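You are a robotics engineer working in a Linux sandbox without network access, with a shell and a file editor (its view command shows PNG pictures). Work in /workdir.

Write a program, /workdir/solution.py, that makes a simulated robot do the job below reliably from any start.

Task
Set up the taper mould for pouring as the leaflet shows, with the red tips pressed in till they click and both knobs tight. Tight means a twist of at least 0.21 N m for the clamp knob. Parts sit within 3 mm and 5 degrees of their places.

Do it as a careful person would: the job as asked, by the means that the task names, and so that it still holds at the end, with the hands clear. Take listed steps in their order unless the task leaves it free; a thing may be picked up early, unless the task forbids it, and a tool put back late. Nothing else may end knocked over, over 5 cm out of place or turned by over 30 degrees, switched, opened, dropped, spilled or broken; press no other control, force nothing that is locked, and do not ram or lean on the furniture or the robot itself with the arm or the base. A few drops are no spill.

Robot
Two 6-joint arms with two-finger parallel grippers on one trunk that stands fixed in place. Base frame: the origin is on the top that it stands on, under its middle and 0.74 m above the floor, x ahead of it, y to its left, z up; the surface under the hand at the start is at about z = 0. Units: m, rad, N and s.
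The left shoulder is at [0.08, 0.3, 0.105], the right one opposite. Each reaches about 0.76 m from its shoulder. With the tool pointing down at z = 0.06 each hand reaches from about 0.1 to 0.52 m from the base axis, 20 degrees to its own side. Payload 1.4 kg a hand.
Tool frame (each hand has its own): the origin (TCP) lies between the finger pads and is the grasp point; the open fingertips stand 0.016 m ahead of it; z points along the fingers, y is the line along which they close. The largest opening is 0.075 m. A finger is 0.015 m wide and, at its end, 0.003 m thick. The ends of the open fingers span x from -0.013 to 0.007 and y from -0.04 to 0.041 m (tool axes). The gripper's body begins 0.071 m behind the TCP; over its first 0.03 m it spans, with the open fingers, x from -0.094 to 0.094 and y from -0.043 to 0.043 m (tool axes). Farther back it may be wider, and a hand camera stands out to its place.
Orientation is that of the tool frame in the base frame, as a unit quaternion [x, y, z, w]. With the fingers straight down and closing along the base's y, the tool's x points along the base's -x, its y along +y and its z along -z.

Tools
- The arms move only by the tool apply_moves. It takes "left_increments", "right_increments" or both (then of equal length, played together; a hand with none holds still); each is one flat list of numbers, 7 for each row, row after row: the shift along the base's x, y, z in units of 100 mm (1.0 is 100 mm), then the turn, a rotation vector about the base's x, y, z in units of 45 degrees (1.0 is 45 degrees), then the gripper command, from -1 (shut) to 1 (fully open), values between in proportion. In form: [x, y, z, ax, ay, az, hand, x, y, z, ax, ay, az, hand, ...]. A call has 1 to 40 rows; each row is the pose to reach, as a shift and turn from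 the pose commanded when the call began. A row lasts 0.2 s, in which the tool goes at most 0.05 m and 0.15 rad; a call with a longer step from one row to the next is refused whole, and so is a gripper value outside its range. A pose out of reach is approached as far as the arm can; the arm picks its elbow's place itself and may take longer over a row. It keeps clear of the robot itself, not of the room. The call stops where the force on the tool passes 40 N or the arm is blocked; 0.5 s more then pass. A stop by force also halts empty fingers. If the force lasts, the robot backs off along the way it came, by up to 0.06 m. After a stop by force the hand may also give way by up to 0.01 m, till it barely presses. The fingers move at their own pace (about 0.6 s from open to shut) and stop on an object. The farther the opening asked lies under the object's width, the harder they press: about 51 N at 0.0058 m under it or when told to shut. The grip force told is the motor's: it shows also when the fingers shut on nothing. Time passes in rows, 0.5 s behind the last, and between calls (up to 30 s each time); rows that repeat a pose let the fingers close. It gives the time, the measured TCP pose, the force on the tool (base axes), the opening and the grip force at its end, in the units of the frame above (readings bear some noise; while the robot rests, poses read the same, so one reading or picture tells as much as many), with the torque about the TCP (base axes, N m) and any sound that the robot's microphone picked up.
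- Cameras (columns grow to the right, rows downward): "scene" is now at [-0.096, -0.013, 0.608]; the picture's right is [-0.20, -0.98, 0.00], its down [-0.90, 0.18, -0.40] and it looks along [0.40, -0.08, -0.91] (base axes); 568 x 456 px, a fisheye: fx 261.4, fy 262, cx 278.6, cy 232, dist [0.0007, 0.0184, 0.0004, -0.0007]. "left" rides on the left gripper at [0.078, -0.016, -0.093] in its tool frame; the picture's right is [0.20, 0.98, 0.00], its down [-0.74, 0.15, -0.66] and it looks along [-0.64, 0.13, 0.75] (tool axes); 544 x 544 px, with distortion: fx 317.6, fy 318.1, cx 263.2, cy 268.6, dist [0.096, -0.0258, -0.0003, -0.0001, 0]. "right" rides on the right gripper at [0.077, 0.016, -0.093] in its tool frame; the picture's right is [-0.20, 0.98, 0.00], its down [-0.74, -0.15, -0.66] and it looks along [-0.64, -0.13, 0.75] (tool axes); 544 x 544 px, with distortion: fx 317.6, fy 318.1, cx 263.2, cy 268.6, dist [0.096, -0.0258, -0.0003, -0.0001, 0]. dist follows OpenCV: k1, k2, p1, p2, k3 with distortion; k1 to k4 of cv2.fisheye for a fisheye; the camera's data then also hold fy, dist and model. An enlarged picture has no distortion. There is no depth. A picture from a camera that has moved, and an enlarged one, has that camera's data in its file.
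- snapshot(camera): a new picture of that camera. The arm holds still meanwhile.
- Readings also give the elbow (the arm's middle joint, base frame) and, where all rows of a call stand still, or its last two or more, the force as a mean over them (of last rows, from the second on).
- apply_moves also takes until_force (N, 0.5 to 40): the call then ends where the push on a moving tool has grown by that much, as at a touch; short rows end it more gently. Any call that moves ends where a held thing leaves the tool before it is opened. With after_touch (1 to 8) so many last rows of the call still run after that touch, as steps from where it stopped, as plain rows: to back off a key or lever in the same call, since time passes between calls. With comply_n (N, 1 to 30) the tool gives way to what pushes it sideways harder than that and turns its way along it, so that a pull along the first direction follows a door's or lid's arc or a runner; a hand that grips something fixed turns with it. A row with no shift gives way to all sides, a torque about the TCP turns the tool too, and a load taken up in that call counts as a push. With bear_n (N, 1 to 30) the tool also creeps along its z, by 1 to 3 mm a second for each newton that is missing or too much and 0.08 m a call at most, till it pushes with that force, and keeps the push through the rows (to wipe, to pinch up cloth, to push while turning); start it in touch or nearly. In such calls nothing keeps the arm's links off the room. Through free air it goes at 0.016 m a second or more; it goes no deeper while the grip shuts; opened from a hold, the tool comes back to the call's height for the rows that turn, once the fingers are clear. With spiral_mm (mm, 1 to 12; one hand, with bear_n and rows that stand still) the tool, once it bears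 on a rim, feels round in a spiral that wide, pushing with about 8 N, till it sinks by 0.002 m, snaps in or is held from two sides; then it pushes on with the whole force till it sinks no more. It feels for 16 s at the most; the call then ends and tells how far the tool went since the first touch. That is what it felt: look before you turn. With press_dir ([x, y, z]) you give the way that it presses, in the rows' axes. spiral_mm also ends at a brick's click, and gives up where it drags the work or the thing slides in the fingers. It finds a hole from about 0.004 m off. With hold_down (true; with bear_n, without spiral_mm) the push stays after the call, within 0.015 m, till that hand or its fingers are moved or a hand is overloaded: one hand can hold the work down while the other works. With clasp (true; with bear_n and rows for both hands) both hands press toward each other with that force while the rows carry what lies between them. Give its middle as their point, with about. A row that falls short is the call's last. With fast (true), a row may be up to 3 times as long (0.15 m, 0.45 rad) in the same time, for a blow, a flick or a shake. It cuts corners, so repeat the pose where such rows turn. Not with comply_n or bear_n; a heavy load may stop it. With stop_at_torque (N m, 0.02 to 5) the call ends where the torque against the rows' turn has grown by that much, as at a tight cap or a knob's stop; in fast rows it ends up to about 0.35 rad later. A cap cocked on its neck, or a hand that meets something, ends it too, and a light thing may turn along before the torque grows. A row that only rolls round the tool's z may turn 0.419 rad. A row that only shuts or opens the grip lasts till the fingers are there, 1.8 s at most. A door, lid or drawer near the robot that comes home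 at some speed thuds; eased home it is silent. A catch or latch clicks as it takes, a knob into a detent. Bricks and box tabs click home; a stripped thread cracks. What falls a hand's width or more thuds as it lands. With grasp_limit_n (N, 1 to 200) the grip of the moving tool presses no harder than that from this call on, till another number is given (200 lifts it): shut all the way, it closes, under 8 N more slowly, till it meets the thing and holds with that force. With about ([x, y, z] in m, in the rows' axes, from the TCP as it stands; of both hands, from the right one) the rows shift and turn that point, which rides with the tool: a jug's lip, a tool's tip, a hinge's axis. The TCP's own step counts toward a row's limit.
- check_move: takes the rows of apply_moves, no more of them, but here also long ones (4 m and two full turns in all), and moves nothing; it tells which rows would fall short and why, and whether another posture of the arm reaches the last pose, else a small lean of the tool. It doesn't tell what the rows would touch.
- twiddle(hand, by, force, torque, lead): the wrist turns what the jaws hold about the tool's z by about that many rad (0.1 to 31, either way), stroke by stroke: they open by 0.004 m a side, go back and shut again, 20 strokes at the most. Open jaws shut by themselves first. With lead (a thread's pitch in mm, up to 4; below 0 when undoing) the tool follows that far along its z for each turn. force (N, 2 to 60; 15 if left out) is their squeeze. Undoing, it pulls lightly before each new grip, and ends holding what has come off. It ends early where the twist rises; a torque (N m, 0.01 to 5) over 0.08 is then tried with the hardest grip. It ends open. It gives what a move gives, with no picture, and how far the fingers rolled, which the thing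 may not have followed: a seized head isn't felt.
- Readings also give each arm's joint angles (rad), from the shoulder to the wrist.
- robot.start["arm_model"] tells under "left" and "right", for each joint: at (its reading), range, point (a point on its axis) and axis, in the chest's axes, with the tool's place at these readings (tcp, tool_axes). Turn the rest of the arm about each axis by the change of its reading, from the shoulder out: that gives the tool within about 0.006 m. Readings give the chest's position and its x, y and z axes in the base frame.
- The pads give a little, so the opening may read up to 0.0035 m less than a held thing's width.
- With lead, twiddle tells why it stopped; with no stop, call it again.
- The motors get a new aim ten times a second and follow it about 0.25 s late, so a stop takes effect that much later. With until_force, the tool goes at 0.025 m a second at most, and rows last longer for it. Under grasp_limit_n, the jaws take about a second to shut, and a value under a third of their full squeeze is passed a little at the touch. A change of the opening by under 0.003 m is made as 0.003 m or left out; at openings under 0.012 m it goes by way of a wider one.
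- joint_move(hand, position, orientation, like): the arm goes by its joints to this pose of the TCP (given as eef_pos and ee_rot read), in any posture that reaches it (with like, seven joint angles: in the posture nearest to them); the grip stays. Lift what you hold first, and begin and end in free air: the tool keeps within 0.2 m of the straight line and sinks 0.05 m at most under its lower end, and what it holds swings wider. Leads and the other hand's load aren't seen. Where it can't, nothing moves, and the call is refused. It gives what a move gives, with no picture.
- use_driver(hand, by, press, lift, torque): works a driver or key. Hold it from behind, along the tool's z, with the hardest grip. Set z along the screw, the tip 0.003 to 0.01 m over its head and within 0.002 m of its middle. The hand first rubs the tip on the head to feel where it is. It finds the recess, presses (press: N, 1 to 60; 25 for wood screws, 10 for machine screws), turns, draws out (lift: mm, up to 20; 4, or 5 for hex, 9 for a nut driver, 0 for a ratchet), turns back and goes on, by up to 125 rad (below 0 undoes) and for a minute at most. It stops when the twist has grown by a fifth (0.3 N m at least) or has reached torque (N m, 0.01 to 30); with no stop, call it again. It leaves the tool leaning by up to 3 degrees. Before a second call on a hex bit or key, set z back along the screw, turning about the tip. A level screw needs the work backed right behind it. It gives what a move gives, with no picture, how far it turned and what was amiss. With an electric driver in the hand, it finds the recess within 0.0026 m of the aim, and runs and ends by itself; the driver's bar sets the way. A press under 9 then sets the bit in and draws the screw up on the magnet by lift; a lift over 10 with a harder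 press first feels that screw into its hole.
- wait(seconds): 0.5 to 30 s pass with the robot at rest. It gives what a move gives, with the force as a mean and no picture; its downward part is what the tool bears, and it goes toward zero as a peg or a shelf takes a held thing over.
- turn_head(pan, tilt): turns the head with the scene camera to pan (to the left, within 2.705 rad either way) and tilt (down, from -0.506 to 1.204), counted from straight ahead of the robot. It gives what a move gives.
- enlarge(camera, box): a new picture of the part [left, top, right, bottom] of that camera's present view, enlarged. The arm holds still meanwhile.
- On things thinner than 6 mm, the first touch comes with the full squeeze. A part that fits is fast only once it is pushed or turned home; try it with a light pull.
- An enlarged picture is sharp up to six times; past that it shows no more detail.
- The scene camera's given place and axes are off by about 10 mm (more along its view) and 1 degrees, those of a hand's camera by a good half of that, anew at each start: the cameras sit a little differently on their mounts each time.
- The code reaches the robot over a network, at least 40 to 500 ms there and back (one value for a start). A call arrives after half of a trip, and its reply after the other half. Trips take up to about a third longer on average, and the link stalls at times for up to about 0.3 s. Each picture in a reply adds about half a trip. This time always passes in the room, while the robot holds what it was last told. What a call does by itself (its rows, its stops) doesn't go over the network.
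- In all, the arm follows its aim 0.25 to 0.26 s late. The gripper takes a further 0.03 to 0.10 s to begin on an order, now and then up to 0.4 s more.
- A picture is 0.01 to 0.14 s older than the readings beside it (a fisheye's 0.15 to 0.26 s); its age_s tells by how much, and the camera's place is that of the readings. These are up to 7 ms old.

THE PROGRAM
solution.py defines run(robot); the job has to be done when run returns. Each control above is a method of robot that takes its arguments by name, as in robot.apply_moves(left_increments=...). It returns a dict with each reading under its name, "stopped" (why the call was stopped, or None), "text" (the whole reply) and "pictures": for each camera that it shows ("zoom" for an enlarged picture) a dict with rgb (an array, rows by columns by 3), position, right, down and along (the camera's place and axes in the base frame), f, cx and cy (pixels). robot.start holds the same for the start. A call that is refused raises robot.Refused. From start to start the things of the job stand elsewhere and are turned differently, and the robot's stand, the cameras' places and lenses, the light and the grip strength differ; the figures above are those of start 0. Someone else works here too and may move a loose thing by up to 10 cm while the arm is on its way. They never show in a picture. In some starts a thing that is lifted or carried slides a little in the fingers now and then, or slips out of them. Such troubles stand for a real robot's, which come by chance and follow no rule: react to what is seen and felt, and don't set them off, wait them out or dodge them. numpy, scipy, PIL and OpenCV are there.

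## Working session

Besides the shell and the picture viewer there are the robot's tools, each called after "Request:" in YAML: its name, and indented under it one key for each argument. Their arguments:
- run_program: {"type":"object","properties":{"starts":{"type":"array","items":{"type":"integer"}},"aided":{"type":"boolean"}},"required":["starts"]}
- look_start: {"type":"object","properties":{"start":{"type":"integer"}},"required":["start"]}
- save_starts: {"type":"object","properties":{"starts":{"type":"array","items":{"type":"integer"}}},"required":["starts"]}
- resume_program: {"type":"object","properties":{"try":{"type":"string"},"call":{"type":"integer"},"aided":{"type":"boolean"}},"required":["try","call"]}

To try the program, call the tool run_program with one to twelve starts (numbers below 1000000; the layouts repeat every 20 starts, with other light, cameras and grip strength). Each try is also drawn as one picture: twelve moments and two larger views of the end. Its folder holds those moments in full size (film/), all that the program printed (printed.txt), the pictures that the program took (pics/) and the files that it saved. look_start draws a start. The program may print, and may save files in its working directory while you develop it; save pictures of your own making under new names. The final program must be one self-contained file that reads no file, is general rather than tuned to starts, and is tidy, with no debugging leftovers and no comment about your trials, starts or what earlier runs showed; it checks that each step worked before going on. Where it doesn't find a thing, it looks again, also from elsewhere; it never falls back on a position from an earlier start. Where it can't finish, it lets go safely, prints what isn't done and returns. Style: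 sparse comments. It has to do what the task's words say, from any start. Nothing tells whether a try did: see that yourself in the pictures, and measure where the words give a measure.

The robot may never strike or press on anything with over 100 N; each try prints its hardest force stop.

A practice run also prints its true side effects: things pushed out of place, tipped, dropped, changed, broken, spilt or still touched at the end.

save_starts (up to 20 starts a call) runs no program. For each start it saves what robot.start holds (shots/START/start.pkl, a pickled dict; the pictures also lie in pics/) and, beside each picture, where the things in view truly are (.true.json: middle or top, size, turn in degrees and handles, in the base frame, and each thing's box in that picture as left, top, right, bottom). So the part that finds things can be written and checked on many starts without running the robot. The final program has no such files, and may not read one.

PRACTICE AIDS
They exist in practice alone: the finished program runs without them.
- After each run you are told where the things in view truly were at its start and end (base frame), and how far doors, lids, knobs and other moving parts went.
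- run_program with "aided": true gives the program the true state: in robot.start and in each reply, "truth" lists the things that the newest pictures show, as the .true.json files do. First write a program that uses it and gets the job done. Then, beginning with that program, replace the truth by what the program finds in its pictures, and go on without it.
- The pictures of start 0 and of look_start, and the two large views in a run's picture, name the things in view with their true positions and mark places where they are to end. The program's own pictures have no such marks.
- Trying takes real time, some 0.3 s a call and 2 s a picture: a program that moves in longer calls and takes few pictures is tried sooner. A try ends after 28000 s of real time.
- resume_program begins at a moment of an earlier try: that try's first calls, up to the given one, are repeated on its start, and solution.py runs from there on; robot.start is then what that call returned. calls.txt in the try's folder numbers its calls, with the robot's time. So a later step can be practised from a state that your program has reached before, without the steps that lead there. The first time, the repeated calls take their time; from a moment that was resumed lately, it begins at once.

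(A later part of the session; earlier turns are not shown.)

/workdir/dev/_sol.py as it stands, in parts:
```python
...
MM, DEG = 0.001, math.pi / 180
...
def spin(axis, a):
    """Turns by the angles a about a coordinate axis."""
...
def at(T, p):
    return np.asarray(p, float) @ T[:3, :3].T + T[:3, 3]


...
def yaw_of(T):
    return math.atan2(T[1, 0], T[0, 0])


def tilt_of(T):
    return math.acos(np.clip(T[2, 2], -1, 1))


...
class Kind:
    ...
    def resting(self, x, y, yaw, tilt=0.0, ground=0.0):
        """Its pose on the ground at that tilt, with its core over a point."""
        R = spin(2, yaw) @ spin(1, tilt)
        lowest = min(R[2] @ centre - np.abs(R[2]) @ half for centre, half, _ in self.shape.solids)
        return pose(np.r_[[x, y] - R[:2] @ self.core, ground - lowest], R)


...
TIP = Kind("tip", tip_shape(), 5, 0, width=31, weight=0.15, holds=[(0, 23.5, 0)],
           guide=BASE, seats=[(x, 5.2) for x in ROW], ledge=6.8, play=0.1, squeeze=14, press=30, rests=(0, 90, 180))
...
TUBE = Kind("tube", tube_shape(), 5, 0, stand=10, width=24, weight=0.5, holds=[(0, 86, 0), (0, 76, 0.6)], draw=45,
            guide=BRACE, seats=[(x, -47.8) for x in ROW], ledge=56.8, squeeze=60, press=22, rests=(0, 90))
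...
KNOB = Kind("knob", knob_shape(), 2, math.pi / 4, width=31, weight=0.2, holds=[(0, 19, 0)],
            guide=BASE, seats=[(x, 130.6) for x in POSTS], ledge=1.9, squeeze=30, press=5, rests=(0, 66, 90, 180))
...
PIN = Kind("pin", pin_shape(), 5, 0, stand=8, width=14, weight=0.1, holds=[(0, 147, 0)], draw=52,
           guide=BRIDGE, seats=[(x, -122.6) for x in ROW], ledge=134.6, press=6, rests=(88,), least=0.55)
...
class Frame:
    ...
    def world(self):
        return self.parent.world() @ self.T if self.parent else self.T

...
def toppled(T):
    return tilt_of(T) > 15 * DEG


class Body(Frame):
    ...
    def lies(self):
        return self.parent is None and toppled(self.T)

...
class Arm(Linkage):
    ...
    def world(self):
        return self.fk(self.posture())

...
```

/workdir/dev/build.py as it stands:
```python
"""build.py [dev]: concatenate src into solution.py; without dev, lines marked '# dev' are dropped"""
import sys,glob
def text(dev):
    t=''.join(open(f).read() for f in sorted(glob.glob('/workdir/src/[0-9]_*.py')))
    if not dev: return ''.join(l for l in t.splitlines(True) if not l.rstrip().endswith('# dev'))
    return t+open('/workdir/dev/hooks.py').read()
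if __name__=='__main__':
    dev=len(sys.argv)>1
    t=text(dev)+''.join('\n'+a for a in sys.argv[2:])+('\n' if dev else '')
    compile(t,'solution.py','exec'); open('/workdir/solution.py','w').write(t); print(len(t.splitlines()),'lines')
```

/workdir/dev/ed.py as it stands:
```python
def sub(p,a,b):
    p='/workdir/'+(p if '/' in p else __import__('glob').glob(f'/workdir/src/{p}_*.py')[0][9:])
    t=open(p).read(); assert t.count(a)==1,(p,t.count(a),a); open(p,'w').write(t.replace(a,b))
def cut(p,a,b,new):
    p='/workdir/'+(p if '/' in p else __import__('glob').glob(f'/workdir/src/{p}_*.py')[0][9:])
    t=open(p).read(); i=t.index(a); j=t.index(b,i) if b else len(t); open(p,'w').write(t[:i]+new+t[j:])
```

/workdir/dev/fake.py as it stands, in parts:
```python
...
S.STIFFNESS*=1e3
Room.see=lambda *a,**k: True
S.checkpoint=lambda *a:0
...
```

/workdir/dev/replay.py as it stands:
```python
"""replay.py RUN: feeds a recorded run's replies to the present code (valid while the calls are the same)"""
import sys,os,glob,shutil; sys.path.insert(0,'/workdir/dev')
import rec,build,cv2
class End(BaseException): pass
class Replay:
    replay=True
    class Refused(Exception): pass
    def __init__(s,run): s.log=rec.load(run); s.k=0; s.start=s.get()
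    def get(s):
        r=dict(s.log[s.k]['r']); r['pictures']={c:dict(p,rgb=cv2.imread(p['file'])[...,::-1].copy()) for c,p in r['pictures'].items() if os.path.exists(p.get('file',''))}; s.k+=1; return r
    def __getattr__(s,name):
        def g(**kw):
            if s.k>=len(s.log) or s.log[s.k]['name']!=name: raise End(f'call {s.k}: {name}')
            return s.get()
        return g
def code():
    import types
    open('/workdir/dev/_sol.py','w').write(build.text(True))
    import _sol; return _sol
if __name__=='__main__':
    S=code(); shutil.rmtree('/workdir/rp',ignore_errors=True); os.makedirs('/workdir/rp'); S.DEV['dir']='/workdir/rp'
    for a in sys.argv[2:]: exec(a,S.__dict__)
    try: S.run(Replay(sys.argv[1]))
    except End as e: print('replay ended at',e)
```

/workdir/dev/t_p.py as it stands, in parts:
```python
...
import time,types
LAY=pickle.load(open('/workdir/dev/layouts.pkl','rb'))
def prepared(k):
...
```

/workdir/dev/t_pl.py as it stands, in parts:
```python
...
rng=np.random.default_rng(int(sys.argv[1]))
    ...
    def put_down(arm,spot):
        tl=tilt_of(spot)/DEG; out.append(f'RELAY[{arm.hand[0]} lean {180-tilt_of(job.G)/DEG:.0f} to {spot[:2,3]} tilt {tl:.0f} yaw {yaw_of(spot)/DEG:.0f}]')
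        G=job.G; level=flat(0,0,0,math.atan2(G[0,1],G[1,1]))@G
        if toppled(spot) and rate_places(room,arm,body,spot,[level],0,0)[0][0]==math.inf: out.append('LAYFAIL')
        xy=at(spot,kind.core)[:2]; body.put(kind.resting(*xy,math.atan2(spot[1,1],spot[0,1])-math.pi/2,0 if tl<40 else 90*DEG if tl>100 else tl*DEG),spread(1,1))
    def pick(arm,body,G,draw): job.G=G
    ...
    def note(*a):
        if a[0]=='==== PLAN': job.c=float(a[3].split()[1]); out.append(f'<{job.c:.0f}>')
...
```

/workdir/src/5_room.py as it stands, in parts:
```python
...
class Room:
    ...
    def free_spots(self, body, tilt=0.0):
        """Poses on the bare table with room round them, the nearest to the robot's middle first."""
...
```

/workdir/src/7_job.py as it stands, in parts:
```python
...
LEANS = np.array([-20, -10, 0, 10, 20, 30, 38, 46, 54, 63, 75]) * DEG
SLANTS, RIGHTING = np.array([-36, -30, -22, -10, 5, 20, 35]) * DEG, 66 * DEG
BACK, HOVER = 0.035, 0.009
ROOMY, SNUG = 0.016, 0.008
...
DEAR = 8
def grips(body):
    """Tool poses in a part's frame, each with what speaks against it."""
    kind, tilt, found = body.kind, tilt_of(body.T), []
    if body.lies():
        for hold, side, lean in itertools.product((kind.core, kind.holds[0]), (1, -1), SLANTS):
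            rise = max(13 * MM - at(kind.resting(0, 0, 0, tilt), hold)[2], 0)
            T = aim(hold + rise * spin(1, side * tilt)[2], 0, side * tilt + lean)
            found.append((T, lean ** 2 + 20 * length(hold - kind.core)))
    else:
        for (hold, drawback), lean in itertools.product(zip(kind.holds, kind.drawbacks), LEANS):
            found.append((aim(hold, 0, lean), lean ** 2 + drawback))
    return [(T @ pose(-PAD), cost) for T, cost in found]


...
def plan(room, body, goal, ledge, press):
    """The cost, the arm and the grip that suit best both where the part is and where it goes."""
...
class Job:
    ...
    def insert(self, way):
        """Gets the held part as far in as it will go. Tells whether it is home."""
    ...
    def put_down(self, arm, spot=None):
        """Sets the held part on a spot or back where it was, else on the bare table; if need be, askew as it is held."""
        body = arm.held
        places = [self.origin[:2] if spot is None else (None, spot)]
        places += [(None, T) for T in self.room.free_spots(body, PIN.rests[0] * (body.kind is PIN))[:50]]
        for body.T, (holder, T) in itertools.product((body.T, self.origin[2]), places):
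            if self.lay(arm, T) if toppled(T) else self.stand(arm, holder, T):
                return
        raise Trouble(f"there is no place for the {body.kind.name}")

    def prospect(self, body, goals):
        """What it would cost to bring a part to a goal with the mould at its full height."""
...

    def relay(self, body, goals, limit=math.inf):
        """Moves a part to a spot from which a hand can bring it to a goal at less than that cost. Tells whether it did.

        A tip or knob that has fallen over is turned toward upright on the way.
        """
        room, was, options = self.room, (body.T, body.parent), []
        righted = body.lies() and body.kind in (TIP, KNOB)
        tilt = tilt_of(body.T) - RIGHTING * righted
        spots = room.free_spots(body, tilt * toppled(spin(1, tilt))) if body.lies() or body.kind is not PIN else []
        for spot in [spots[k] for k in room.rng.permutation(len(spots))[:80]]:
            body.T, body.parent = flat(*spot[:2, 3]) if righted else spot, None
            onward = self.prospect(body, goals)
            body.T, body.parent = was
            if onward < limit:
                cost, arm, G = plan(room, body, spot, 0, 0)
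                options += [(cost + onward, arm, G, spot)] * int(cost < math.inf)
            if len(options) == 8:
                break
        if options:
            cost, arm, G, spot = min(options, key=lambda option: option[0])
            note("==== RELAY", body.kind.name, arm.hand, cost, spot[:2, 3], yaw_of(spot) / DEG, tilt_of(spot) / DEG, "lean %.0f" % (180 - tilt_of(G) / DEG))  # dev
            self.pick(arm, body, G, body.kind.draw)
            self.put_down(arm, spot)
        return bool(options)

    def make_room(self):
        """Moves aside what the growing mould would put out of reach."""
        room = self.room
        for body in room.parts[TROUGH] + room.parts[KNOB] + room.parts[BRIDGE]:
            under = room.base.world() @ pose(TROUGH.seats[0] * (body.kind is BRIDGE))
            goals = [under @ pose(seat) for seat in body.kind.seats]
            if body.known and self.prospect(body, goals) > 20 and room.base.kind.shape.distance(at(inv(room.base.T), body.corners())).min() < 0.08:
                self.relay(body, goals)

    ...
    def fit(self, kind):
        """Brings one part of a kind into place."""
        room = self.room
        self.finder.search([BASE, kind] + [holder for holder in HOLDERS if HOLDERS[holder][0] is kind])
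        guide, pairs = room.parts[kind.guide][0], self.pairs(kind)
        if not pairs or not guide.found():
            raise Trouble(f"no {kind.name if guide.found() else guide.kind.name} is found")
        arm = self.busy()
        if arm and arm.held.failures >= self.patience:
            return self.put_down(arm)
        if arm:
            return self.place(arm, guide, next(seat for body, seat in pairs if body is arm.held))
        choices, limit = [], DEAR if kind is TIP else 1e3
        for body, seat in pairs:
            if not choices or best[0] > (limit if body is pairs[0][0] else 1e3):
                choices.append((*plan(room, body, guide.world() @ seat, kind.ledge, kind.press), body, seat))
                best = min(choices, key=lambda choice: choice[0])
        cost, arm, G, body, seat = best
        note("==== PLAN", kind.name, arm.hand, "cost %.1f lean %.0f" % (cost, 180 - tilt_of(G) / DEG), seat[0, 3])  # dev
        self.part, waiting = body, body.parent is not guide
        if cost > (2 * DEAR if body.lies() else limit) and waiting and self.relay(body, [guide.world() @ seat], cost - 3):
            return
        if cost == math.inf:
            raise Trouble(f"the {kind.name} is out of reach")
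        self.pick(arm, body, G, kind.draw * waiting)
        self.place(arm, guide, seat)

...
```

```bash
cd /workdir/dev; cat > /tmp/e1.py <<'EOF'
import sys; sys.path.insert(0,'/workdir/dev')
from ed import *
sub('7','''SLANTS, RIGHTING = np.array([-36, -30, -22, -10, 5, 20, 35]) * DEG, 66 * DEG
''','''SLANTS = np.array([-36, -30, -22, -10, 5, 20, 35]) * DEG
RIGHTING = {TIP: 66 * DEG, KNOB: 66 * DEG, TUBE: 90 * DEG}
''')
cut('7','    def relay(self, body, goals','    def make_room','''    def outlook(self, body, spot, goals):
        """What it would cost to go on from a spot, once the part has come to rest there."""
        kind, was = body.kind, (body.T, body.parent)
        place = (*at(spot, kind.core)[:2], math.atan2(-spot[0, 1], spot[1, 1]))
        tilt = min(kind.rests, key=lambda rest: abs(rest - tilt_of(spot)), default=0)
        body.T, body.parent = kind.resting(*place, tilt), None
        if tilt and kind in RIGHTING:
            cost = DEAR + plan(self.room, body, kind.resting(*place, tilt - RIGHTING[kind]), 0, 0)[0]
        else:
            cost = self.prospect(body, goals)
        body.T, body.parent = was
        return cost

    def relay(self, body, goals, limit=math.inf):
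        """Moves a part to a spot from which a hand can bring it to a goal at less than that cost. Tells whether it did.

        A part that has fallen over is turned toward upright on the way; failing that, it is laid down more handily.
        """
        room, kind, options = self.room, body.kind, []
        tilts = [tilt_of(body.T)] if body.lies() else [0.0] * (kind is not PIN)
        if body.lies() and kind in RIGHTING:
            tilts.insert(0, tilts[0] - RIGHTING[kind])
        for tilt in tilts:
            spots = [] if options else room.free_spots(body, tilt * toppled(spin(1, tilt)))
            for spot in [spots[k] for k in room.rng.permutation(len(spots))[:60]]:
                cost, arm, G = plan(room, body, spot, 0, 0)
                onward = self.outlook(body, spot, goals) if cost < math.inf else math.inf
                options += [(cost + onward, arm, G, spot)] * int(onward < limit)
                if len(options) == 8:
                    break
        if options:
            cost, arm, G, spot = min(options, key=lambda option: option[0])
            note("==== RELAY", body.kind.name, arm.hand, cost, spot[:2, 3], yaw_of(spot) / DEG, tilt_of(spot) / DEG, "lean %.0f" % (180 - tilt_of(G) / DEG))  # dev
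            self.pick(arm, body, G, kind.draw)
            self.put_down(arm, spot)
        return bool(options)

''')
sub('7','''        for body.T, (holder, T) in itertools.product((body.T, self.origin[2]), places):
''','''        for grip, (holder, T) in itertools.product((body.T, self.origin[2]), places):
            body.T = grip
''')
EOF
python3 /tmp/e1.py; cat t_p.py; (timeout 560 python3 t_pl.py 1 9 > /tmp/pl1.txt 2>&1 &  timeout 560 python3 t_pl.py 2 9 > /tmp/pl2.txt 2>&1; wait); cat /tmp/pl1.txt /tmp/pl2.txt
```

```text
"""t_p.py [layouts]: the planner alone on the frozen layouts"""
from replay import *
S=code(); globals().update({k:v for k,v in S.__dict__.items() if not k.startswith('__')}); DEV['dir']='/workdir/rp'
import time,types
LAY=pickle.load(open('/workdir/dev/layouts.pkl','rb'))
def prepared(k):
    job=Job(types.SimpleNamespace(start=pickle.load(open(f'/workdir/shots/{k}/start.pkl','rb')),Refused=KeyError,check_move=lambda **k:dict(text=""))); room=job.room
    room.park=lambda *a:0; room.walls.solids=LAY[k]['walls']
    for kind,g in room.parts.items():
        for b,(T,known) in zip(g,LAY[k]['parts'][kind.name]):
            if known: b.put(T,spread(1,1),b.parent)
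    for a in room.arms: a.q=PARK.copy(); a.causes=a.causes_at(a.q); a.calibrated=True
    return job
if __name__=='__main__':
  for k in [int(a) for a in sys.argv[1:]] or range(20):
    job=prepared(k); room=job.room; out=[]; t=time.time()
    def put_down(arm,spot): job.b.put(spot,spread(1,1)); out.append(f"RELAY[{job.b.kind.name} {arm.hand[0]} {spot[:2,3]}]")
    def pick(arm,body,G,draw): job.b,job.G=body,G
    def place(arm,guide,seat):
        b=job.b; out.append(f'{arm.hand[0]}{180-tilt_of(job.G)/DEG:.0f}'+(f'@{at(job.G,PAD)[0]/MM:.0f},{at(job.G,PAD)[2]/MM:.0f}' if b.kind.long else '')+(f'({job.c:.0f})' if job.c>6 else ''))
        b.put(seat,spread(1,1),guide); b.seated=True
    def note(*a):
        if a[0]=='==== PLAN': job.c=float(a[3].split()[1]); out.extend([f'<{job.c:.0f}>']*(job.c>DEAR and a[1]=='tip'))
    job.put_down,job.pick,job.place,S.note=put_down,pick,place,note; job.finder.search=lambda k:0
    for kind in ORDER:
        if kind is BRACE: job.make_room()
        out.append(kind.name[:3].upper())
        for _ in range(12):
            if not all(b.seated for b in room.parts[kind]):
                try: job.fit(kind)
                except Trouble as e: out.append('**X**'); break
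    print(k,*out,'%.0fs'%(time.time()-t),flush=True)
9 tip 90 [ 0.29 -0.28] -180 <inf> RELAY[r lean 55 to [ 0.24 -0.24] tilt 24 yaw -60] <4> r10(4) 11s
19 tube 90 [ 0.46 -0.2 ] -240 <18> RELAY[r lean 60 to [0.16 0.16] tilt 0 yaw 0] <3> l20(3) 11s
18 pin 88 [0.36 0.18] 90 <15> l66(15) 1s
16 tip 180 [ 0.12 -0.08] -150 <inf> RELAY[l lean 158 to [0.24 0.13] tilt 114 yaw 90] <inf> RELAY[l lean 68 to [ 0.24 -0.2 ] tilt 24 yaw -30] <4> r10(4) 39s
12 knob 66 [0.17 0.31] -240 <16> l36(16) 2s
15 tube 90 [0.28 0.3 ] -150 <28> RELAY[l lean 70 to [0.32 0.32] tilt 0 yaw 0] <2> l20(2) 11s
6 pin 88 [ 0.23 -0.12] -120 <inf> RELAY[l lean 123 to [0.14 0.2 ] tilt 88 yaw 0] <11> l78(11) 8s
9 knob 90 [ 0.19 -0.18] -60 <9> r80(9) 2s
18 knob 180 [ 0.2  -0.08] -60 <inf> RELAY[l lean 158 to [ 0.43 -0.19] tilt 114 yaw 120] <5> r80(5) 22s
Traceback (most recent call last):
  File "/workdir/dev/t_pl.py", line 2, in <module>
    from t_p import *
  File "/workdir/dev/t_p.py", line 3, in <module>
    S=code(); globals().update({k:v for k,v in S.__dict__.items() if not k.startswith('__')}); DEV['dir']='/workdir/rp'
                                                                                               ^^^
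NameError: name 'DEV' is not defined
```

```bash
cd /workdir/dev; cat > /tmp/e2.py <<'EOF'
import sys; sys.path.insert(0,'/workdir/dev')
from ed import *
sub('7','''        if cost > (2 * DEAR if body.lies() else limit) and waiting and self.relay(body, [guide.world() @ seat], cost - 3):
''','''        if body.lies():
            cost, limit = cost + 2 * DEAR * (kind in RIGHTING), 2 * DEAR
        if cost > limit and waiting and self.relay(body, [guide.world() @ seat], cost - 3):
''')
sub('dev/fake.py','Room.see=lambda *a,**k: True','Room.check=lambda *a,**k: True\nFinder.reconsider=lambda *a: False')
EOF
python3 /tmp/e2.py; (timeout 560 python3 t_pl.py 3 18 > /tmp/pl1.txt 2>&1 & sleep 8;  timeout 550 python3 t_pl.py 2 18 > /tmp/pl2.txt 2>&1; wait); cat /tmp/pl1.txt /tmp/pl2.txt
```

```text
16 tip 90 [ 0.21 -0.09] -240 <64> RELAY[r lean 68 to [ 0.2  -0.08] tilt 24 yaw 30] <4> r10(4) 10s
4 tube 90 [0.24 0.34] -150 <inf> RELAY[l lean 100 to [0.16 0.1 ] tilt 90 yaw 150] <22> RELAY[l lean 55 to [0.32 0.28] tilt 0 yaw 0] <2> l20(2) 37s
11 pin 88 [0.2  0.26] -90 <12> l78(12) 1s
9 tip 180 [0.2  0.12] -240 <inf> RELAY[l lean 158 to [0.23 0.29] tilt 114 yaw 120] <inf> RELAY[l lean 68 to [0.32 0.24] tilt 24 yaw 30] <4> l20(4) 59s
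13 knob 66 [ 0.15 -0.17] 30 <4> RELAY[r lean 71 to [ 0.16 -0.06] tilt 66 yaw 90] <3> RELAY[l lean 31 to [0.28 0.28] tilt 0 yaw 0] <2> l38(2) 64s
7 tube 90 [ 0.24 -0.22] -30 <inf> RELAY[r lean 110 to [0.2  0.11] tilt 90 yaw 90] <24> RELAY[l lean 68 to [ 0.16 -0.16] tilt 0 yaw 0] <3> l30(3) 35s
8 pin 88 [0.28 0.31] -150 <17> RELAY[l lean 98 to [0.24 0.1 ] tilt 88 yaw 90] <11> l78(11) 10s
19 knob 90 [ 0.36 -0.22] -90 <4> RELAY[r lean 68 to [0.23 0.08] tilt 24 yaw 0] <2> l30(2) 10s
13 knob 180 [ 0.2  -0.32] -30 <inf> RELAY[r lean 158 to [ 0.11 -0.05] tilt 114 yaw -120] <6> RELAY[r lean 68 to [ 0.15 -0.16] tilt 24 yaw 0] <2> l38(2) 24s
0 tip 90 [0.39 0.33] -30 <inf> RELAY[l lean 80 to [0.19 0.03] tilt 90 yaw 60] <inf> RELAY[l lean 68 to [ 0.16 -0.12] tilt 24 yaw -90] <4> r10(4) 19s
18 tube 90 [ 0.18 -0.24] -240 <inf> RELAY[l lean 70 to [0.32 0.08] tilt 0 yaw 0] <1> l20(1) 22s
0 pin 88 [ 0.33 -0.2 ] 60 <inf> RELAY[r lean 93 to [ 0.36 -0.42] tilt 88 yaw 90] <21> r58(21) 23s
3 tip 180 [0.16 0.16] 30 <inf> RELAY[l lean 158 to [ 0.13 -0.11] tilt 114 yaw 30] <inf> RELAY[r lean 55 to [ 0.28 -0.2 ] tilt 24 yaw 90] <6> l30(6) 48s
0 knob 66 [0.39 0.11] 60 <3> RELAY[l lean 44 to [0.44 0.28] tilt 0 yaw 0] <2> l30(2) 8s
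5 tube 90 [0.2  0.23] 90 <inf> RELAY[l lean 85 to [ 0.16 -0.01] tilt 90 yaw 90] <inf> RELAY[l lean 70 to [0.16 0.08] tilt 0 yaw 0] <2> r20(2) 38s
10 pin 88 [ 0.51 -0.12] -240 <inf> RELAY[l lean 68 to [0.36 0.38] tilt 88 yaw -90] <20> l66(20) 25s
4 knob 90 [ 0.41 -0.06] -240 <14> RELAY[r lean 68 to [ 0.11 -0.12] tilt 24 yaw 30] <2> l30(2) 11s
14 knob 180 [0.32 0.28] -210 <inf> RELAY[l lean 145 to [0.21 0.29] tilt 114 yaw 60] <7> RELAY[l lean 68 to [ 0.16 -0.11] tilt 24 yaw -90] <2> l38(2) 23s
16 tip 90 [ 0.17 -0.  ] -180 <inf> RELAY[l lean 100 to [0.23 0.11] tilt 90 yaw 60] <inf> RELAY[l lean 55 to [0.2  0.16] tilt 24 yaw -120] <4> l10(4) 24s
5 tube 90 [0.17 0.16] -180 <19> RELAY[l lean 68 to [ 0.36 -0.  ] tilt 0 yaw 0] <2> r20(2) 13s
1 pin 88 [0.47 0.44] -120 <13> l78(13) 2s
3 tip 180 [ 0.24 -0.08] -30 <inf> RELAY[r lean 158 to [ 0.23 -0.31] tilt 114 yaw 120] <40> RELAY[r lean 60 to [ 0.28 -0.2 ] tilt 24 yaw 90] <8> l30(8) 61s
11 knob 66 [0.14 0.12] -180 <4> RELAY[l lean 31 to [0.44 0.2 ] tilt 0 yaw 0] <2> l30(2) 12s
11 tube 90 [0.16 0.26] -30 <inf> RELAY[l lean 95 to [0.22 0.16] tilt 90 yaw 60] <20> RELAY[l lean 68 to [ 0.2  -0.08] tilt 0 yaw 0] <2> r20(2) 38s
8 pin 88 [ 0.23 -0.12] -240 <12> r78(12) 2s
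12 knob 90 [0.29 0.26] -240 <6> RELAY[l lean 68 to [ 0.16 -0.15] tilt 24 yaw -120] <2> l30(2) 8s
7 knob 180 [ 0.16 -0.16] 60 <inf> RELAY[r lean 158 to [ 0.31 -0.25] tilt 114 yaw -120] <6> RELAY[r lean 68 to [0.16 0.11] tilt 24 yaw 90] <2> r30(2) 17s
6 tip 90 [0.16 0.19] 90 <43> RELAY[l lean 55 to [0.24 0.16] tilt 24 yaw -120] <4> l10(4) 9s
13 tube 90 [ 0.24 -0.29] 90 <inf> RELAY[l lean 55 to [0.32 0.32] tilt 0 yaw 0] <2> l20(2) 12s
19 pin 88 [ 0.2  -0.21] -30 <13> r93(13) 1s
11 tip 180 [0.16 0.24] 90 <inf> RELAY[l lean 158 to [0.21 0.13] tilt 114 yaw 60] <inf> RELAY[l lean 68 to [ 0.2  -0.12] tilt 24 yaw -60] <3> r10(3) 48s
2 knob 66 [ 0.13 -0.07] -150 <4> RELAY[r lean 31 to [ 0.16 -0.08] tilt 0 yaw 0] <2> l30(2) 10s
8 tube 90 [ 0.28 -0.29] 90 <inf> RELAY[l lean 55 to [0.32 0.32] tilt 0 yaw 0] <2> l20(2) 17s
9 pin 88 [ 0.44 -0.06] 90 <13> l66(13) 1s
11 knob 90 [0.22 0.2 ] -180 <11> RELAY[l lean 55 to [0.4  0.33] tilt 24 yaw -90] <2> l30(2) 8s
17 knob 180 [0.2  0.32] 0 <inf> RELAY[l lean 158 to [0.28 0.22] tilt 114 yaw 90] <12> RELAY[r lean 55 to [ 0.28 -0.17] tilt 24 yaw 90] <2> r30(2) 22s
```

```bash
cd /workdir/dev; (timeout 560 python3 fake.py 3 > /tmp/f1.txt 2>&1 & sleep 8;  timeout 550 python3 fake.py 10 > /tmp/f2.txt 2>&1; wait); tail -5 /tmp/f1.txt /tmp/f2.txt; cd ..; python3 dev/build.py dev 'OPT=dict(cap=1700,troubles=6)'
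```

```text
2316 lines
tail: option used in invalid context -- 5
```

```bash
cd /workdir/dev; tail -n 6 /tmp/f1.txt; tail -n 6 /tmp/f2.txt
```

```text
Not done: 1 x knob still to be fitted.
732 calls 1203.4000000000035 s cpu 39.90809392929077
Not done: 1 x knob still to be fitted.
852 calls 1220.6000000000042 s cpu 67.6817786693573
```

```bash
cd /workdir/dev; timeout 560 python3 fake.py 3 > /tmp/f1.txt 2>&1; grep -n -i "SCREWED\|CLAMP\|TROUBLE\|tighten" ../rp/notes.txt | head -60; grep -n "stroke" ../rp/notes.txt | tail -n 30 | cut -c1-150
```

```text
273:[370 515s] SCREWED False 123.90000080081425 turned 1794.599752680785
323:[463 721s] SCREWED True 122.70024917412289 turned 2140.12829198497
324:[465 725s] ==== CLAMP left cost 3.5 lean 30 [148.    0.  123.9]
331:[472 742s] SCREWED True 123.47509104951789 turned 122.37400837335554
332:[474 746s] ==== CLAMP right cost 4.2 lean 30 [-148.     0.   122.7]
340:[482 768s] SCREWED True 122.27536735384274 turned 122.36596424068355
341:[484 772s] ==== CLAMP left cost 3.8 lean 30 [148.     0.   123.48]
349:[492 793s] SCREWED True 123.05022710977926 turned 122.36081464472592
350:[494 797s] ==== CLAMP right cost 4.4 lean 30 [-148.      0.    122.28]
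358:[502 818s] SCREWED True 121.85046539973906 turned 122.37176278185878
359:[504 822s] ==== CLAMP left cost 4.1 lean 30 [148.     0.   123.05]
367:[512 843s] SCREWED True 122.62534034918282 turned 122.3673870517725
368:[514 847s] ==== CLAMP right cost 4.8 lean 30 [-148.      0.    121.85]
376:[522 868s] SCREWED True 121.42556003265621 turned 122.37274571986177
377:[524 872s] ==== CLAMP left cost 4.5 lean 30 [148.     0.   122.63]
385:[532 894s] SCREWED True 122.20043408588222 turned 122.37300383057057
386:[534 898s] ==== CLAMP right cost 5.5 lean 30 [-148.      0.    121.43]
394:[542 919s] SCREWED True 121.00068283680879 turned 122.36463240405457
395:[544 923s] ==== CLAMP left cost 5.0 lean 30 [148.    0.  122.2]
403:[552 944s] SCREWED True 121.77558062229843 turned 122.35779751213015
404:[554 948s] ==== CLAMP right cost 5.8 lean 30 [-148.    0.  121.]
412:[562 969s] SCREWED True 120.57579177508227 turned 122.36862577724271
413:[564 973s] ==== CLAMP left cost 5.3 lean 30 [148.     0.   121.78]
421:[572 994s] SCREWED True 121.35070642146431 turned 122.36376984023022
313:[444 647s] stroke 8 z 126.38 yaw -57 [0, 0, 0] 0.0 31.0 
314:[446 655s] stroke 9 z 125.91 yaw -57 [0, 0, 0] 0.0 31.0 
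315:[448 663s] stroke 10 z 125.44 yaw -57 [0, 0, 0] 0.0 31.0 
317:[451 671s] stroke 11 z 124.98 yaw -57 [0, 0, 0] 0.0 31.0 
318:[453 679s] stroke 12 z 124.51 yaw -57 [0, 0, 0] 0.0 31.0 
319:[456 693s] stroke 13 z 124.04 yaw -57 [0, 0, 0] 0.0 31.0 
320:[459 707s] stroke 14 z 123.57 yaw -57 [0, 0, 0] 0.0 31.0 
322:[461 719s] stroke 15 z 123.10 yaw -37 [0, 0, 0] 0.5 31.0 
328:[468 730s] strokes -88.8084582452776 63.02535746439056 135.0
330:[470 741s] stroke 0 z 123.90 yaw -59 [0, 0, 0] 0.5 31.0 
337:[478 755s] strokes -68.7549354156988 80.21409131831525 135.0
339:[480 766s] stroke 0 z 122.70 yaw -55 [0, 0, 0] 0.5 31.0 
346:[488 780s] strokes -71.6197243913529 88.8084582452776 135.0
348:[490 791s] stroke 0 z 123.48 yaw -55 [0, 0, 0] 0.5 31.0 
355:[498 805s] strokes -80.21409131831525 68.7549354156988 135.0
357:[500 816s] stroke 0 z 122.28 yaw -55 [0, 0, 0] 0.5 31.0 
364:[508 830s] strokes -83.07888029396938 83.07888029396938 135.0
366:[510 841s] stroke 0 z 123.05 yaw -55 [0, 0, 0] 0.5 31.0 
373:[518 856s] strokes -88.8084582452776 57.29577951308232 135.0
375:[520 866s] stroke 0 z 121.85 yaw -65 [0, 0, 0] 0.5 31.0 
382:[528 881s] strokes -88.8084582452776 71.6197243913529 135.0
384:[530 892s] stroke 0 z 122.63 yaw -55 [0, 0, 0] 0.5 31.0 
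391:[538 906s] strokes -63.02535746439056 88.8084582452776 135.0
393:[540 917s] stroke 0 z 121.43 yaw -50 [0, 0, 0] 0.5 31.0 
400:[548 931s] strokes -65.89014644004467 88.8084582452776 135.0
402:[550 942s] stroke 0 z 122.20 yaw -53 [0, 0, 0] 0.5 31.0 
409:[558 956s] strokes -74.48451336700703 77.34930234266113 135.0
411:[560 967s] stroke 0 z 121.00 yaw -55 [0, 0, 0] 0.5 31.0 
418:[568 981s] strokes -77.34930234266113 88.8084582452776 135.0
420:[570 992s] stroke 0 z 121.78 yaw -55 [0, 0, 0] 0.5 31.0 
```

```bash
cd /workdir; cp -r src src_034; python3 dev/build.py dev 'OPT=dict(cap=1700,troubles=6)'
```

```text
2316 lines
```

Request:
run_program:
  starts: [64,68,73,74,75,76,77,79,60,70,72,69]
  aided: true

```text
start 64: the simulator could not run this start; take another

start 68: the simulator could not run this start; take another

start 73: the program ran to its end; ended at 1105 s after 523 calls; force stops 0; side effects: none; picture: runs/034_start73/film.png
truly, at the start (base frame, m): mould base middle [0.275, 0.046, 0.068], turned -88.0 degrees; mould tube middle [0.394, 0.447, 0.06], turned -96.0 degrees; wick pin middle [0.365, -0.165, 0.085], turned -80.0 degrees; mould tube middle [0.389, 0.399, 0.06], turned -96.0 degrees; wick pin middle [0.373, -0.21, 0.085], turned -80.0 degrees; mould tube middle [0.384, 0.352, 0.06], turned -96.0 degrees; wick pin middle [0.381, -0.254, 0.085], turned -80.0 degrees; mould tube middle [0.379, 0.304, 0.06], turned -96.0 degrees; wick pin middle [0.39, -0.298, 0.085], turned -80.0 degrees; mould tube middle [0.374, 0.256, 0.06], turned -96.0 degrees; wick pin middle [0.398, -0.343, 0.085], turned -80.0 degrees; tube brace middle [0.48, -0.115, 0.017], turned -89.0 degrees; pouring trough middle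 [0.48, 0.254, 0.014], turned -85.0 degrees; wick bridge middle [0.393, 0.096, 0.006], turned 83.0 degrees; mould tip middle [0.228, 0.27, 0.012], turned 146.0 degrees; mould tip middle [0.167, 0.517, 0.012], turned -46.0 degrees
truly, at the end (base frame, m): mould base middle [0.275, 0.046, 0.068], turned -88.0 degrees; mould tube middle [0.272, 0.126, 0.072], turned 174.0 degrees; wick pin middle [0.365, -0.165, 0.085], turned -80.0 degrees; mould tube middle [0.274, 0.086, 0.072], turned 134.0 degrees; wick pin middle [0.373, -0.21, 0.085], turned -80.0 degrees; mould tube middle [0.275, 0.046, 0.072], turned 134.0 degrees; wick pin middle [0.381, -0.254, 0.085], turned -80.0 degrees; mould tube middle [0.276, 0.006, 0.072], turned 134.0 degrees; wick pin middle [0.39, -0.298, 0.085], turned -80.0 degrees; mould tube middle [0.278, -0.034, 0.072], turned -166.0 degrees; wick pin middle [0.398, -0.343, 0.085], turned -80.0 degrees; tube brace middle [0.275, 0.046, 0.075], turned -88.0 degrees; pouring trough middle [0.275, 0.047, 0.13], turned -88.0 degrees; wick bridge middle [0.393, 0.096, 0.006], turned 83.0 degrees; mould tip middle [0.277, -0.034, 0.02], turned -2.0 degrees; mould tip middle [0.276, 0.006, 0.02], turned 172.0 degrees
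Looking again: the knob is out of reach
Looking again: the knob is out of reach
Looking again: the knob is out of reach
Looking again: the knob is out of reach
Looking again: the knob is out of reach
Looking again: the knob is out of reach
Stopped: too many troubles
Not done: 2 x knob, 1 x bridge, 5 x pin still to be fitted.

start 74: the simulator could not run this start; take another

start 75: the simulator could not run this start; take another

start 76: the program ran to its end; ended at 2035 s after 1095 calls; force stops 0; side effects: none; picture: runs/034_start76/film.png
truly, at the start (base frame, m): mould base middle [0.342, 0.036, 0.068], turned -90.0 degrees; wick pin middle [0.377, -0.21, 0.085], turned -104.0 degrees; wick pin middle [0.366, -0.253, 0.085], turned -104.0 degrees; mould tube middle [0.344, 0.428, 0.06], turned -97.0 degrees; wick pin middle [0.355, -0.297, 0.085], turned -104.0 degrees; mould tube middle [0.337, 0.38, 0.06], turned -97.0 degrees; wick pin middle [0.344, -0.341, 0.085], turned -104.0 degrees; mould tube middle [0.331, 0.333, 0.06], turned -97.0 degrees; wick pin middle [0.333, -0.384, 0.085], turned -104.0 degrees; tube brace middle [0.472, -0.102, 0.017], turned -93.0 degrees; pouring trough middle [0.492, 0.249, 0.014], turned -94.0 degrees; wick bridge middle [0.41, 0.183, 0.006], turned 90.0 degrees; mould tip middle [0.354, 0.253, 0.012], turned 164.0 degrees; mould tip middle [0.236, 0.151, 0.012], turned 103.0 degrees; mould tip middle [0.143, 0.079, 0.012], turned 154.0 degrees; mould tip middle [0.189, -0.01, 0.012], turned 77.0 degrees
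truly, at the end (base frame, m): mould base middle [0.341, 0.036, 0.068], turned -90.0 degrees; mould tube middle [0.341, 0.116, 0.072], turned 163.0 degrees; wick pin middle [0.342, 0.114, 0.09], turned -114.0 degrees; mould tube middle [0.341, 0.076, 0.071], turned 113.0 degrees; wick pin middle [0.342, 0.075, 0.089], turned -5.0 degrees; mould tube middle [0.341, 0.036, 0.071], turned 113.0 degrees; wick pin middle [0.342, 0.036, 0.089], turned 5.0 degrees; mould tube middle [0.341, -0.004, 0.071], turned 113.0 degrees; wick pin middle [0.342, -0.005, 0.089], turned 7.0 degrees; mould tube middle [0.342, -0.044, 0.071], turned 173.0 degrees; wick pin middle [0.342, -0.045, 0.089], turned 6.0 degrees; tube brace middle [0.341, 0.036, 0.075], turned -90.0 degrees; pouring trough middle [0.342, 0.036, 0.129], turned -90.0 degrees; wick bridge middle [0.342, 0.035, 0.14], turned 90.0 degrees; mould tip middle [0.341, 0.116, 0.02], turned 154.0 degrees; mould tip middle [0.341, 0.076, 0.02], turned 105.0 degrees
Looking again: the pin is not right down
The mould is set up.

start 77: the simulator could not run this start; take another

start 79: the program did not end by itself; ended at 54 s after 57 calls; force stops 0; side effects: none; picture: runs/034_start79/film.png
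truly, at the start (base frame, m): mould base middle [0.323, 0.267, 0.068], turned -87.0 degrees; mould tube middle [0.378, 0.685, 0.06], turned -88.0 degrees; wick pin middle [0.341, 0.001, 0.085], turned -123.0 degrees; mould tube middle [0.379, 0.637, 0.06], turned -88.0 degrees; wick pin middle [0.317, -0.036, 0.085], turned -123.0 degrees; wick pin middle [0.292, -0.074, 0.085], turned -123.0 degrees; wick pin middle [0.268, -0.112, 0.085], turned -123.0 degrees; wick pin middle [0.243, -0.15, 0.085], turned -123.0 degrees; tube brace middle [0.475, 0.097, 0.017], turned -86.0 degrees; pouring trough middle [0.472, 0.445, 0.014], turned -87.0 degrees; wick bridge middle [0.407, 0.203, 0.006], turned -92.0 degrees; mould tip middle [0.247, 0.764, 0.012], turned -172.0 degrees; mould tip middle [0.109, 0.656, 0.012], turned 1.0 degrees; mould tip middle [0.264, 0.642, 0.012], turned -135.0 degrees; mould tip middle [0.051, 0.475, 0.012], turned -86.0 degrees; clamp knob middle [0.176, 0.251, 0.013], turned 23.0 degrees
truly, at the end (base frame, m): mould base middle [0.323, 0.267, 0.068], turned -87.0 degrees; mould tube middle [0.378, 0.685, 0.06], turned -88.0 degrees; wick pin middle [0.341, 0.001, 0.085], turned -123.0 degrees; mould tube middle [0.379, 0.637, 0.06], turned -88.0 degrees; wick pin middle [0.317, -0.036, 0.085], turned -123.0 degrees; mould tube middle [0.381, 0.589, 0.06], turned -88.0 degrees; wick pin middle [0.292, -0.074, 0.085], turned -123.0 degrees; mould tube middle [0.382, 0.541, 0.06], turned -88.0 degrees; wick pin middle [0.268, -0.112, 0.085], turned -123.0 degrees; mould tube middle [0.384, 0.493, 0.06], turned -88.0 degrees; wick pin middle [0.243, -0.15, 0.085], turned -123.0 degrees; tube brace middle [0.475, 0.097, 0.017],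 turned -86.0 degrees; pouring trough middle [0.472, 0.445, 0.014], turned -87.0 degrees; wick bridge middle [0.407, 0.203, 0.006], turned -92.0 degrees; mould tip middle [0.264, 0.642, 0.012], turned -135.0 degrees; mould tip middle [0.205, 0.376, 0.012], turned -54.0 degrees

start 60: the simulator could not run this start; take another

start 70: the program ran to its end; ended at 2077 s after 1117 calls; force stops 0; side effects: none; picture: runs/034_start70/film.png
truly, at the start (base frame, m): mould base middle [0.256, 0.258, 0.068], turned -84.0 degrees; mould tube middle [0.278, 0.673, 0.06], turned -90.0 degrees; wick pin middle [0.192, 0.02, 0.085], turned -86.0 degrees; mould tube middle [0.278, 0.625, 0.06], turned -90.0 degrees; wick pin middle [0.195, -0.025, 0.085], turned -86.0 degrees; mould tube middle [0.278, 0.577, 0.06], turned -90.0 degrees; wick pin middle [0.198, -0.07, 0.085], turned -86.0 degrees; mould tube middle [0.278, 0.529, 0.06], turned -90.0 degrees; wick pin middle [0.201, -0.114, 0.085], turned -86.0 degrees; wick pin middle [0.204, -0.159, 0.085], turned -86.0 degrees; tube brace middle [0.375, 0.071, 0.017], turned -91.0 degrees; pouring trough middle [0.381, 0.444, 0.014], turned -93.0 degrees; wick bridge middle [-0.026, 0.352, 0.006], turned 94.0 degrees; mould tip middle [0.178, 0.544, 0.012], turned 121.0 degrees; mould tip middle [0.113, 0.722, 0.012], turned -77.0 degrees; mould tip middle [0.396, 0.695, 0.012], turned 13.0 degrees
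truly, at the end (base frame, m): mould base middle [0.256, 0.258, 0.068], turned -84.0 degrees; mould tube middle [0.247, 0.337, 0.071], turned -110.0 degrees; wick pin middle [0.247, 0.337, 0.089], turned 4.0 degrees; mould tube middle [0.252, 0.298, 0.071], turned 139.0 degrees; wick pin middle [0.251, 0.297, 0.089], turned -6.0 degrees; mould tube middle [0.256, 0.258, 0.071], turned 120.0 degrees; wick pin middle [0.255, 0.258, 0.089], turned -30.0 degrees; mould tube middle [0.26, 0.218, 0.071], turned 120.0 degrees; wick pin middle [0.263, 0.178, 0.09], turned -19.0 degrees; mould tube middle [0.264, 0.178, 0.072], turned 150.0 degrees; wick pin middle [0.259, 0.219, 0.089], turned -16.0 degrees; tube brace middle [0.256, 0.258, 0.075], turned -84.0 degrees; pouring trough middle [0.256, 0.258, 0.129], turned 96.0 degrees; wick bridge middle [0.255, 0.258, 0.14], turned -84.0 degrees; mould tip middle [0.26, 0.218, 0.02], turned -40.0 degrees; mould tip middle [0.247, 0.337, 0.019], turned 143.0 degrees
Looking again: the pin block is not where it was
The mould is set up.

start 72: the program ran to its end; ended at 992 s after 574 calls; force stops 0; side effects: none; picture: runs/034_start72/film.png
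truly, at the start (base frame, m): mould base middle [0.285, 0.007, 0.068], turned -93.0 degrees; mould tube middle [0.391, 0.344, 0.06], turned -79.0 degrees; wick pin middle [0.303, -0.255, 0.085], turned -101.0 degrees; mould tube middle [0.4, 0.297, 0.06], turned -79.0 degrees; wick pin middle [0.282, -0.295, 0.085], turned -113.0 degrees; mould tube middle [0.409, 0.25, 0.06], turned -79.0 degrees; wick pin middle [0.261, -0.335, 0.085], turned -135.0 degrees; mould tube middle [0.418, 0.202, 0.06], turned -79.0 degrees; mould tube middle [0.427, 0.155, 0.06], turned -79.0 degrees; tube brace middle [0.489, -0.276, 0.017], turned -96.0 degrees; pouring trough middle [0.499, 0.154, 0.014], turned -92.0 degrees; wick bridge middle [0.414, -0.046, 0.006], turned -87.0 degrees; mould tip middle [0.119, 0.115, 0.012], turned -27.0 degrees; mould tip middle [0.243, 0.305, 0.012], turned 72.0 degrees; mould tip middle [0.232, 0.233, 0.012], turned 144.0 degrees; mould tip middle [0.198, 0.057, 0.012], turned 114.0 degrees
truly, at the end (base frame, m): mould base middle [0.285, 0.007, 0.068], turned -93.0 degrees; mould tube middle [0.391, 0.344, 0.06], turned -79.0 degrees; wick pin middle [0.303, -0.255, 0.085], turned -101.0 degrees; mould tube middle [0.4, 0.297, 0.06], turned -79.0 degrees; wick pin middle [0.282, -0.295, 0.085], turned -113.0 degrees; mould tube middle [0.409, 0.25, 0.06], turned -79.0 degrees; wick pin middle [0.261, -0.335, 0.085], turned -135.0 degrees; mould tube middle [0.418, 0.202, 0.06], turned -79.0 degrees; wick pin middle [0.24, -0.375, 0.085], turned -114.0 degrees; mould tube middle [0.427, 0.155, 0.06], turned -79.0 degrees; wick pin middle [0.219, -0.415, 0.085], turned -119.0 degrees; tube brace middle [0.233, -0.002, 0.046], turned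 -73.0 degrees; pouring trough middle [0.499, 0.154, 0.014], turned -92.0 degrees; wick bridge middle [0.414, -0.046, 0.006], turned -87.0 degrees; mould tip middle [0.287, 0.047, 0.021], turned -59.0 degrees; mould tip middle [0.289, 0.087, 0.02], turned -18.0 degrees
Looking again: the tip is not where it was
Looking again: the brace has slipped out
Looking again: no brace is found
Looking again: no brace is found
Looking again: no brace is found
Stopped: a brace could not be fitted
Not done: 1 x brace, 5 x tube, 1 x trough, 2 x knob, 1 x bridge, 5 x pin still to be fitted.

start 69: the program ran to its end; ended at 2031 s after 1039 calls; force stops 0; side effects: none; picture: runs/034_start69/film.png
truly, at the start (base frame, m): mould base middle [0.301, -0.042, 0.068], turned 91.0 degrees; mould tube middle [0.401, 0.395, 0.06], turned -91.0 degrees; wick pin middle [0.318, -0.338, 0.085], turned -68.0 degrees; mould tube middle [0.4, 0.347, 0.06], turned -91.0 degrees; wick pin middle [0.335, -0.379, 0.085], turned -68.0 degrees; mould tube middle [0.399, 0.299, 0.06], turned -91.0 degrees; wick pin middle [0.352, -0.421, 0.085], turned -68.0 degrees; mould tube middle [0.398, 0.251, 0.06], turned -91.0 degrees; mould tube middle [0.396, 0.203, 0.06], turned -91.0 degrees; tube brace middle [0.482, -0.239, 0.017], turned -89.0 degrees; pouring trough middle [0.473, 0.153, 0.014], turned -91.0 degrees; wick bridge middle [0.404, 0.046, 0.006], turned -92.0 degrees; mould tip middle [0.168, 0.23, 0.012], turned 93.0 degrees; mould tip middle [0.316, 0.353, 0.012], turned 118.0 degrees; mould tip middle [0.234, 0.303, 0.012], turned 87.0 degrees; mould tip middle [0.311, 0.411, 0.012], turned -33.0 degrees
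truly, at the end (base frame, m): mould base middle [0.301, -0.042, 0.068], turned 91.0 degrees; mould tube middle [0.3, 0.038, 0.072], turned 159.0 degrees; wick pin middle [0.301, 0.039, 0.09], turned 43.0 degrees; mould tube middle [0.3, -0.002, 0.071], turned 130.0 degrees; wick pin middle [0.302, -0.002, 0.089], turned 24.0 degrees; mould tube middle [0.301, -0.042, 0.071], turned -111.0 degrees; wick pin middle [0.303, -0.042, 0.089], turned 32.0 degrees; mould tube middle [0.302, -0.082, 0.071], turned -121.0 degrees; wick pin middle [0.303, -0.081, 0.089], turned 22.0 degrees; mould tube middle [0.303, -0.122, 0.071], turned -161.0 degrees; wick pin middle [0.304, -0.121, 0.089], turned 22.0 degrees; tube brace middle [0.302, -0.042, 0.075], turned -89.0 degrees; pouring trough middle [0.302, -0.042, 0.129], turned -89.0 degrees; wick bridge middle [0.302, -0.042, 0.14], turned -89.0 degrees; mould tip middle [0.302, -0.082, 0.019], turned 155.0 degrees; mould tip middle [0.3, -0.002, 0.019], turned -42.0 degrees
Looking again: the trough lies otherwise than it seemed
The mould is set up.
```

```bash
cd /workdir; ls runs | grep 034; df -h . /tmp | cat; free -m; for k in 79; do ls runs/034_start$k | head -20; cat runs/034_start$k/printed.txt | tail; tail -n 5 runs/034_start$k/notes.txt; tail -n 3 runs/034_start$k/calls.txt; done; du -sh runs; ps aux --sort=-rss | head -5
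```

```text
034_start60
034_start64
034_start68
034_start69
034_start70
034_start72
034_start73
034_start74
034_start75
034_start76
034_start77
034_start79
Filesystem      Size  Used Avail Use% Mounted on
/dev/vda        252G  7.7G   74G  10% /
/dev/vda        252G  7.7G   74G  10% /
               total        used        free      shared  buff/cache   available
Mem:            3984         419        3319          13         496        3565
Swap:              0           0           0
calls.txt
film
film.png
fits.pkl
log.pkl
notes.txt
pics
printed.txt
res.pkl
see0001.jpg
see0002.jpg
see0003.jpg
see0004.jpg
see0005.jpg
see0006.jpg
see0007.jpg
see0008.jpg
see0009.jpg
see0010.jpg
see0011.jpg
[45 34s] travel left tries 0 cost 11 rows 11 hit 0.0
[46 41s] travel right tries 0 cost 11 rows 11 hit 0.0
[55 44s] travel right tries 0 cost 5 rows 5 hit 0.0
[56 49s]   calibrating on base 9.0 0.8
[56 49s] travel left tries 0 cost 18 rows 18 hit 0.0
55 46.2 s enlarge
56 49.1 s apply_moves
57 54.4 s apply_moves
6.2G	runs
USER       PID %CPU %MEM    VSZ   RSS TTY      STAT START   TIME COMMAND
root         1  0.4  0.3  67468 15132 ?        S<Ll Dec30   5:42 /process_api --firecracker-init --addr 0.0.0.0:2024 --max-ws-buffer-size 32768 --block-local-connections --log-vsock-port 5002 --control-vsock-port 5001 --listen-vsock-port 2024 --tcp-readiness-only --auth-required
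agent    18971  0.0  0.1   7112  4220 ?        R    00:45   0:00 ps aux --sort=-rss
agent      433  0.0  0.0   6096  3356 ?        Ss   Dec30   0:01 bash /dev/fd/3
```

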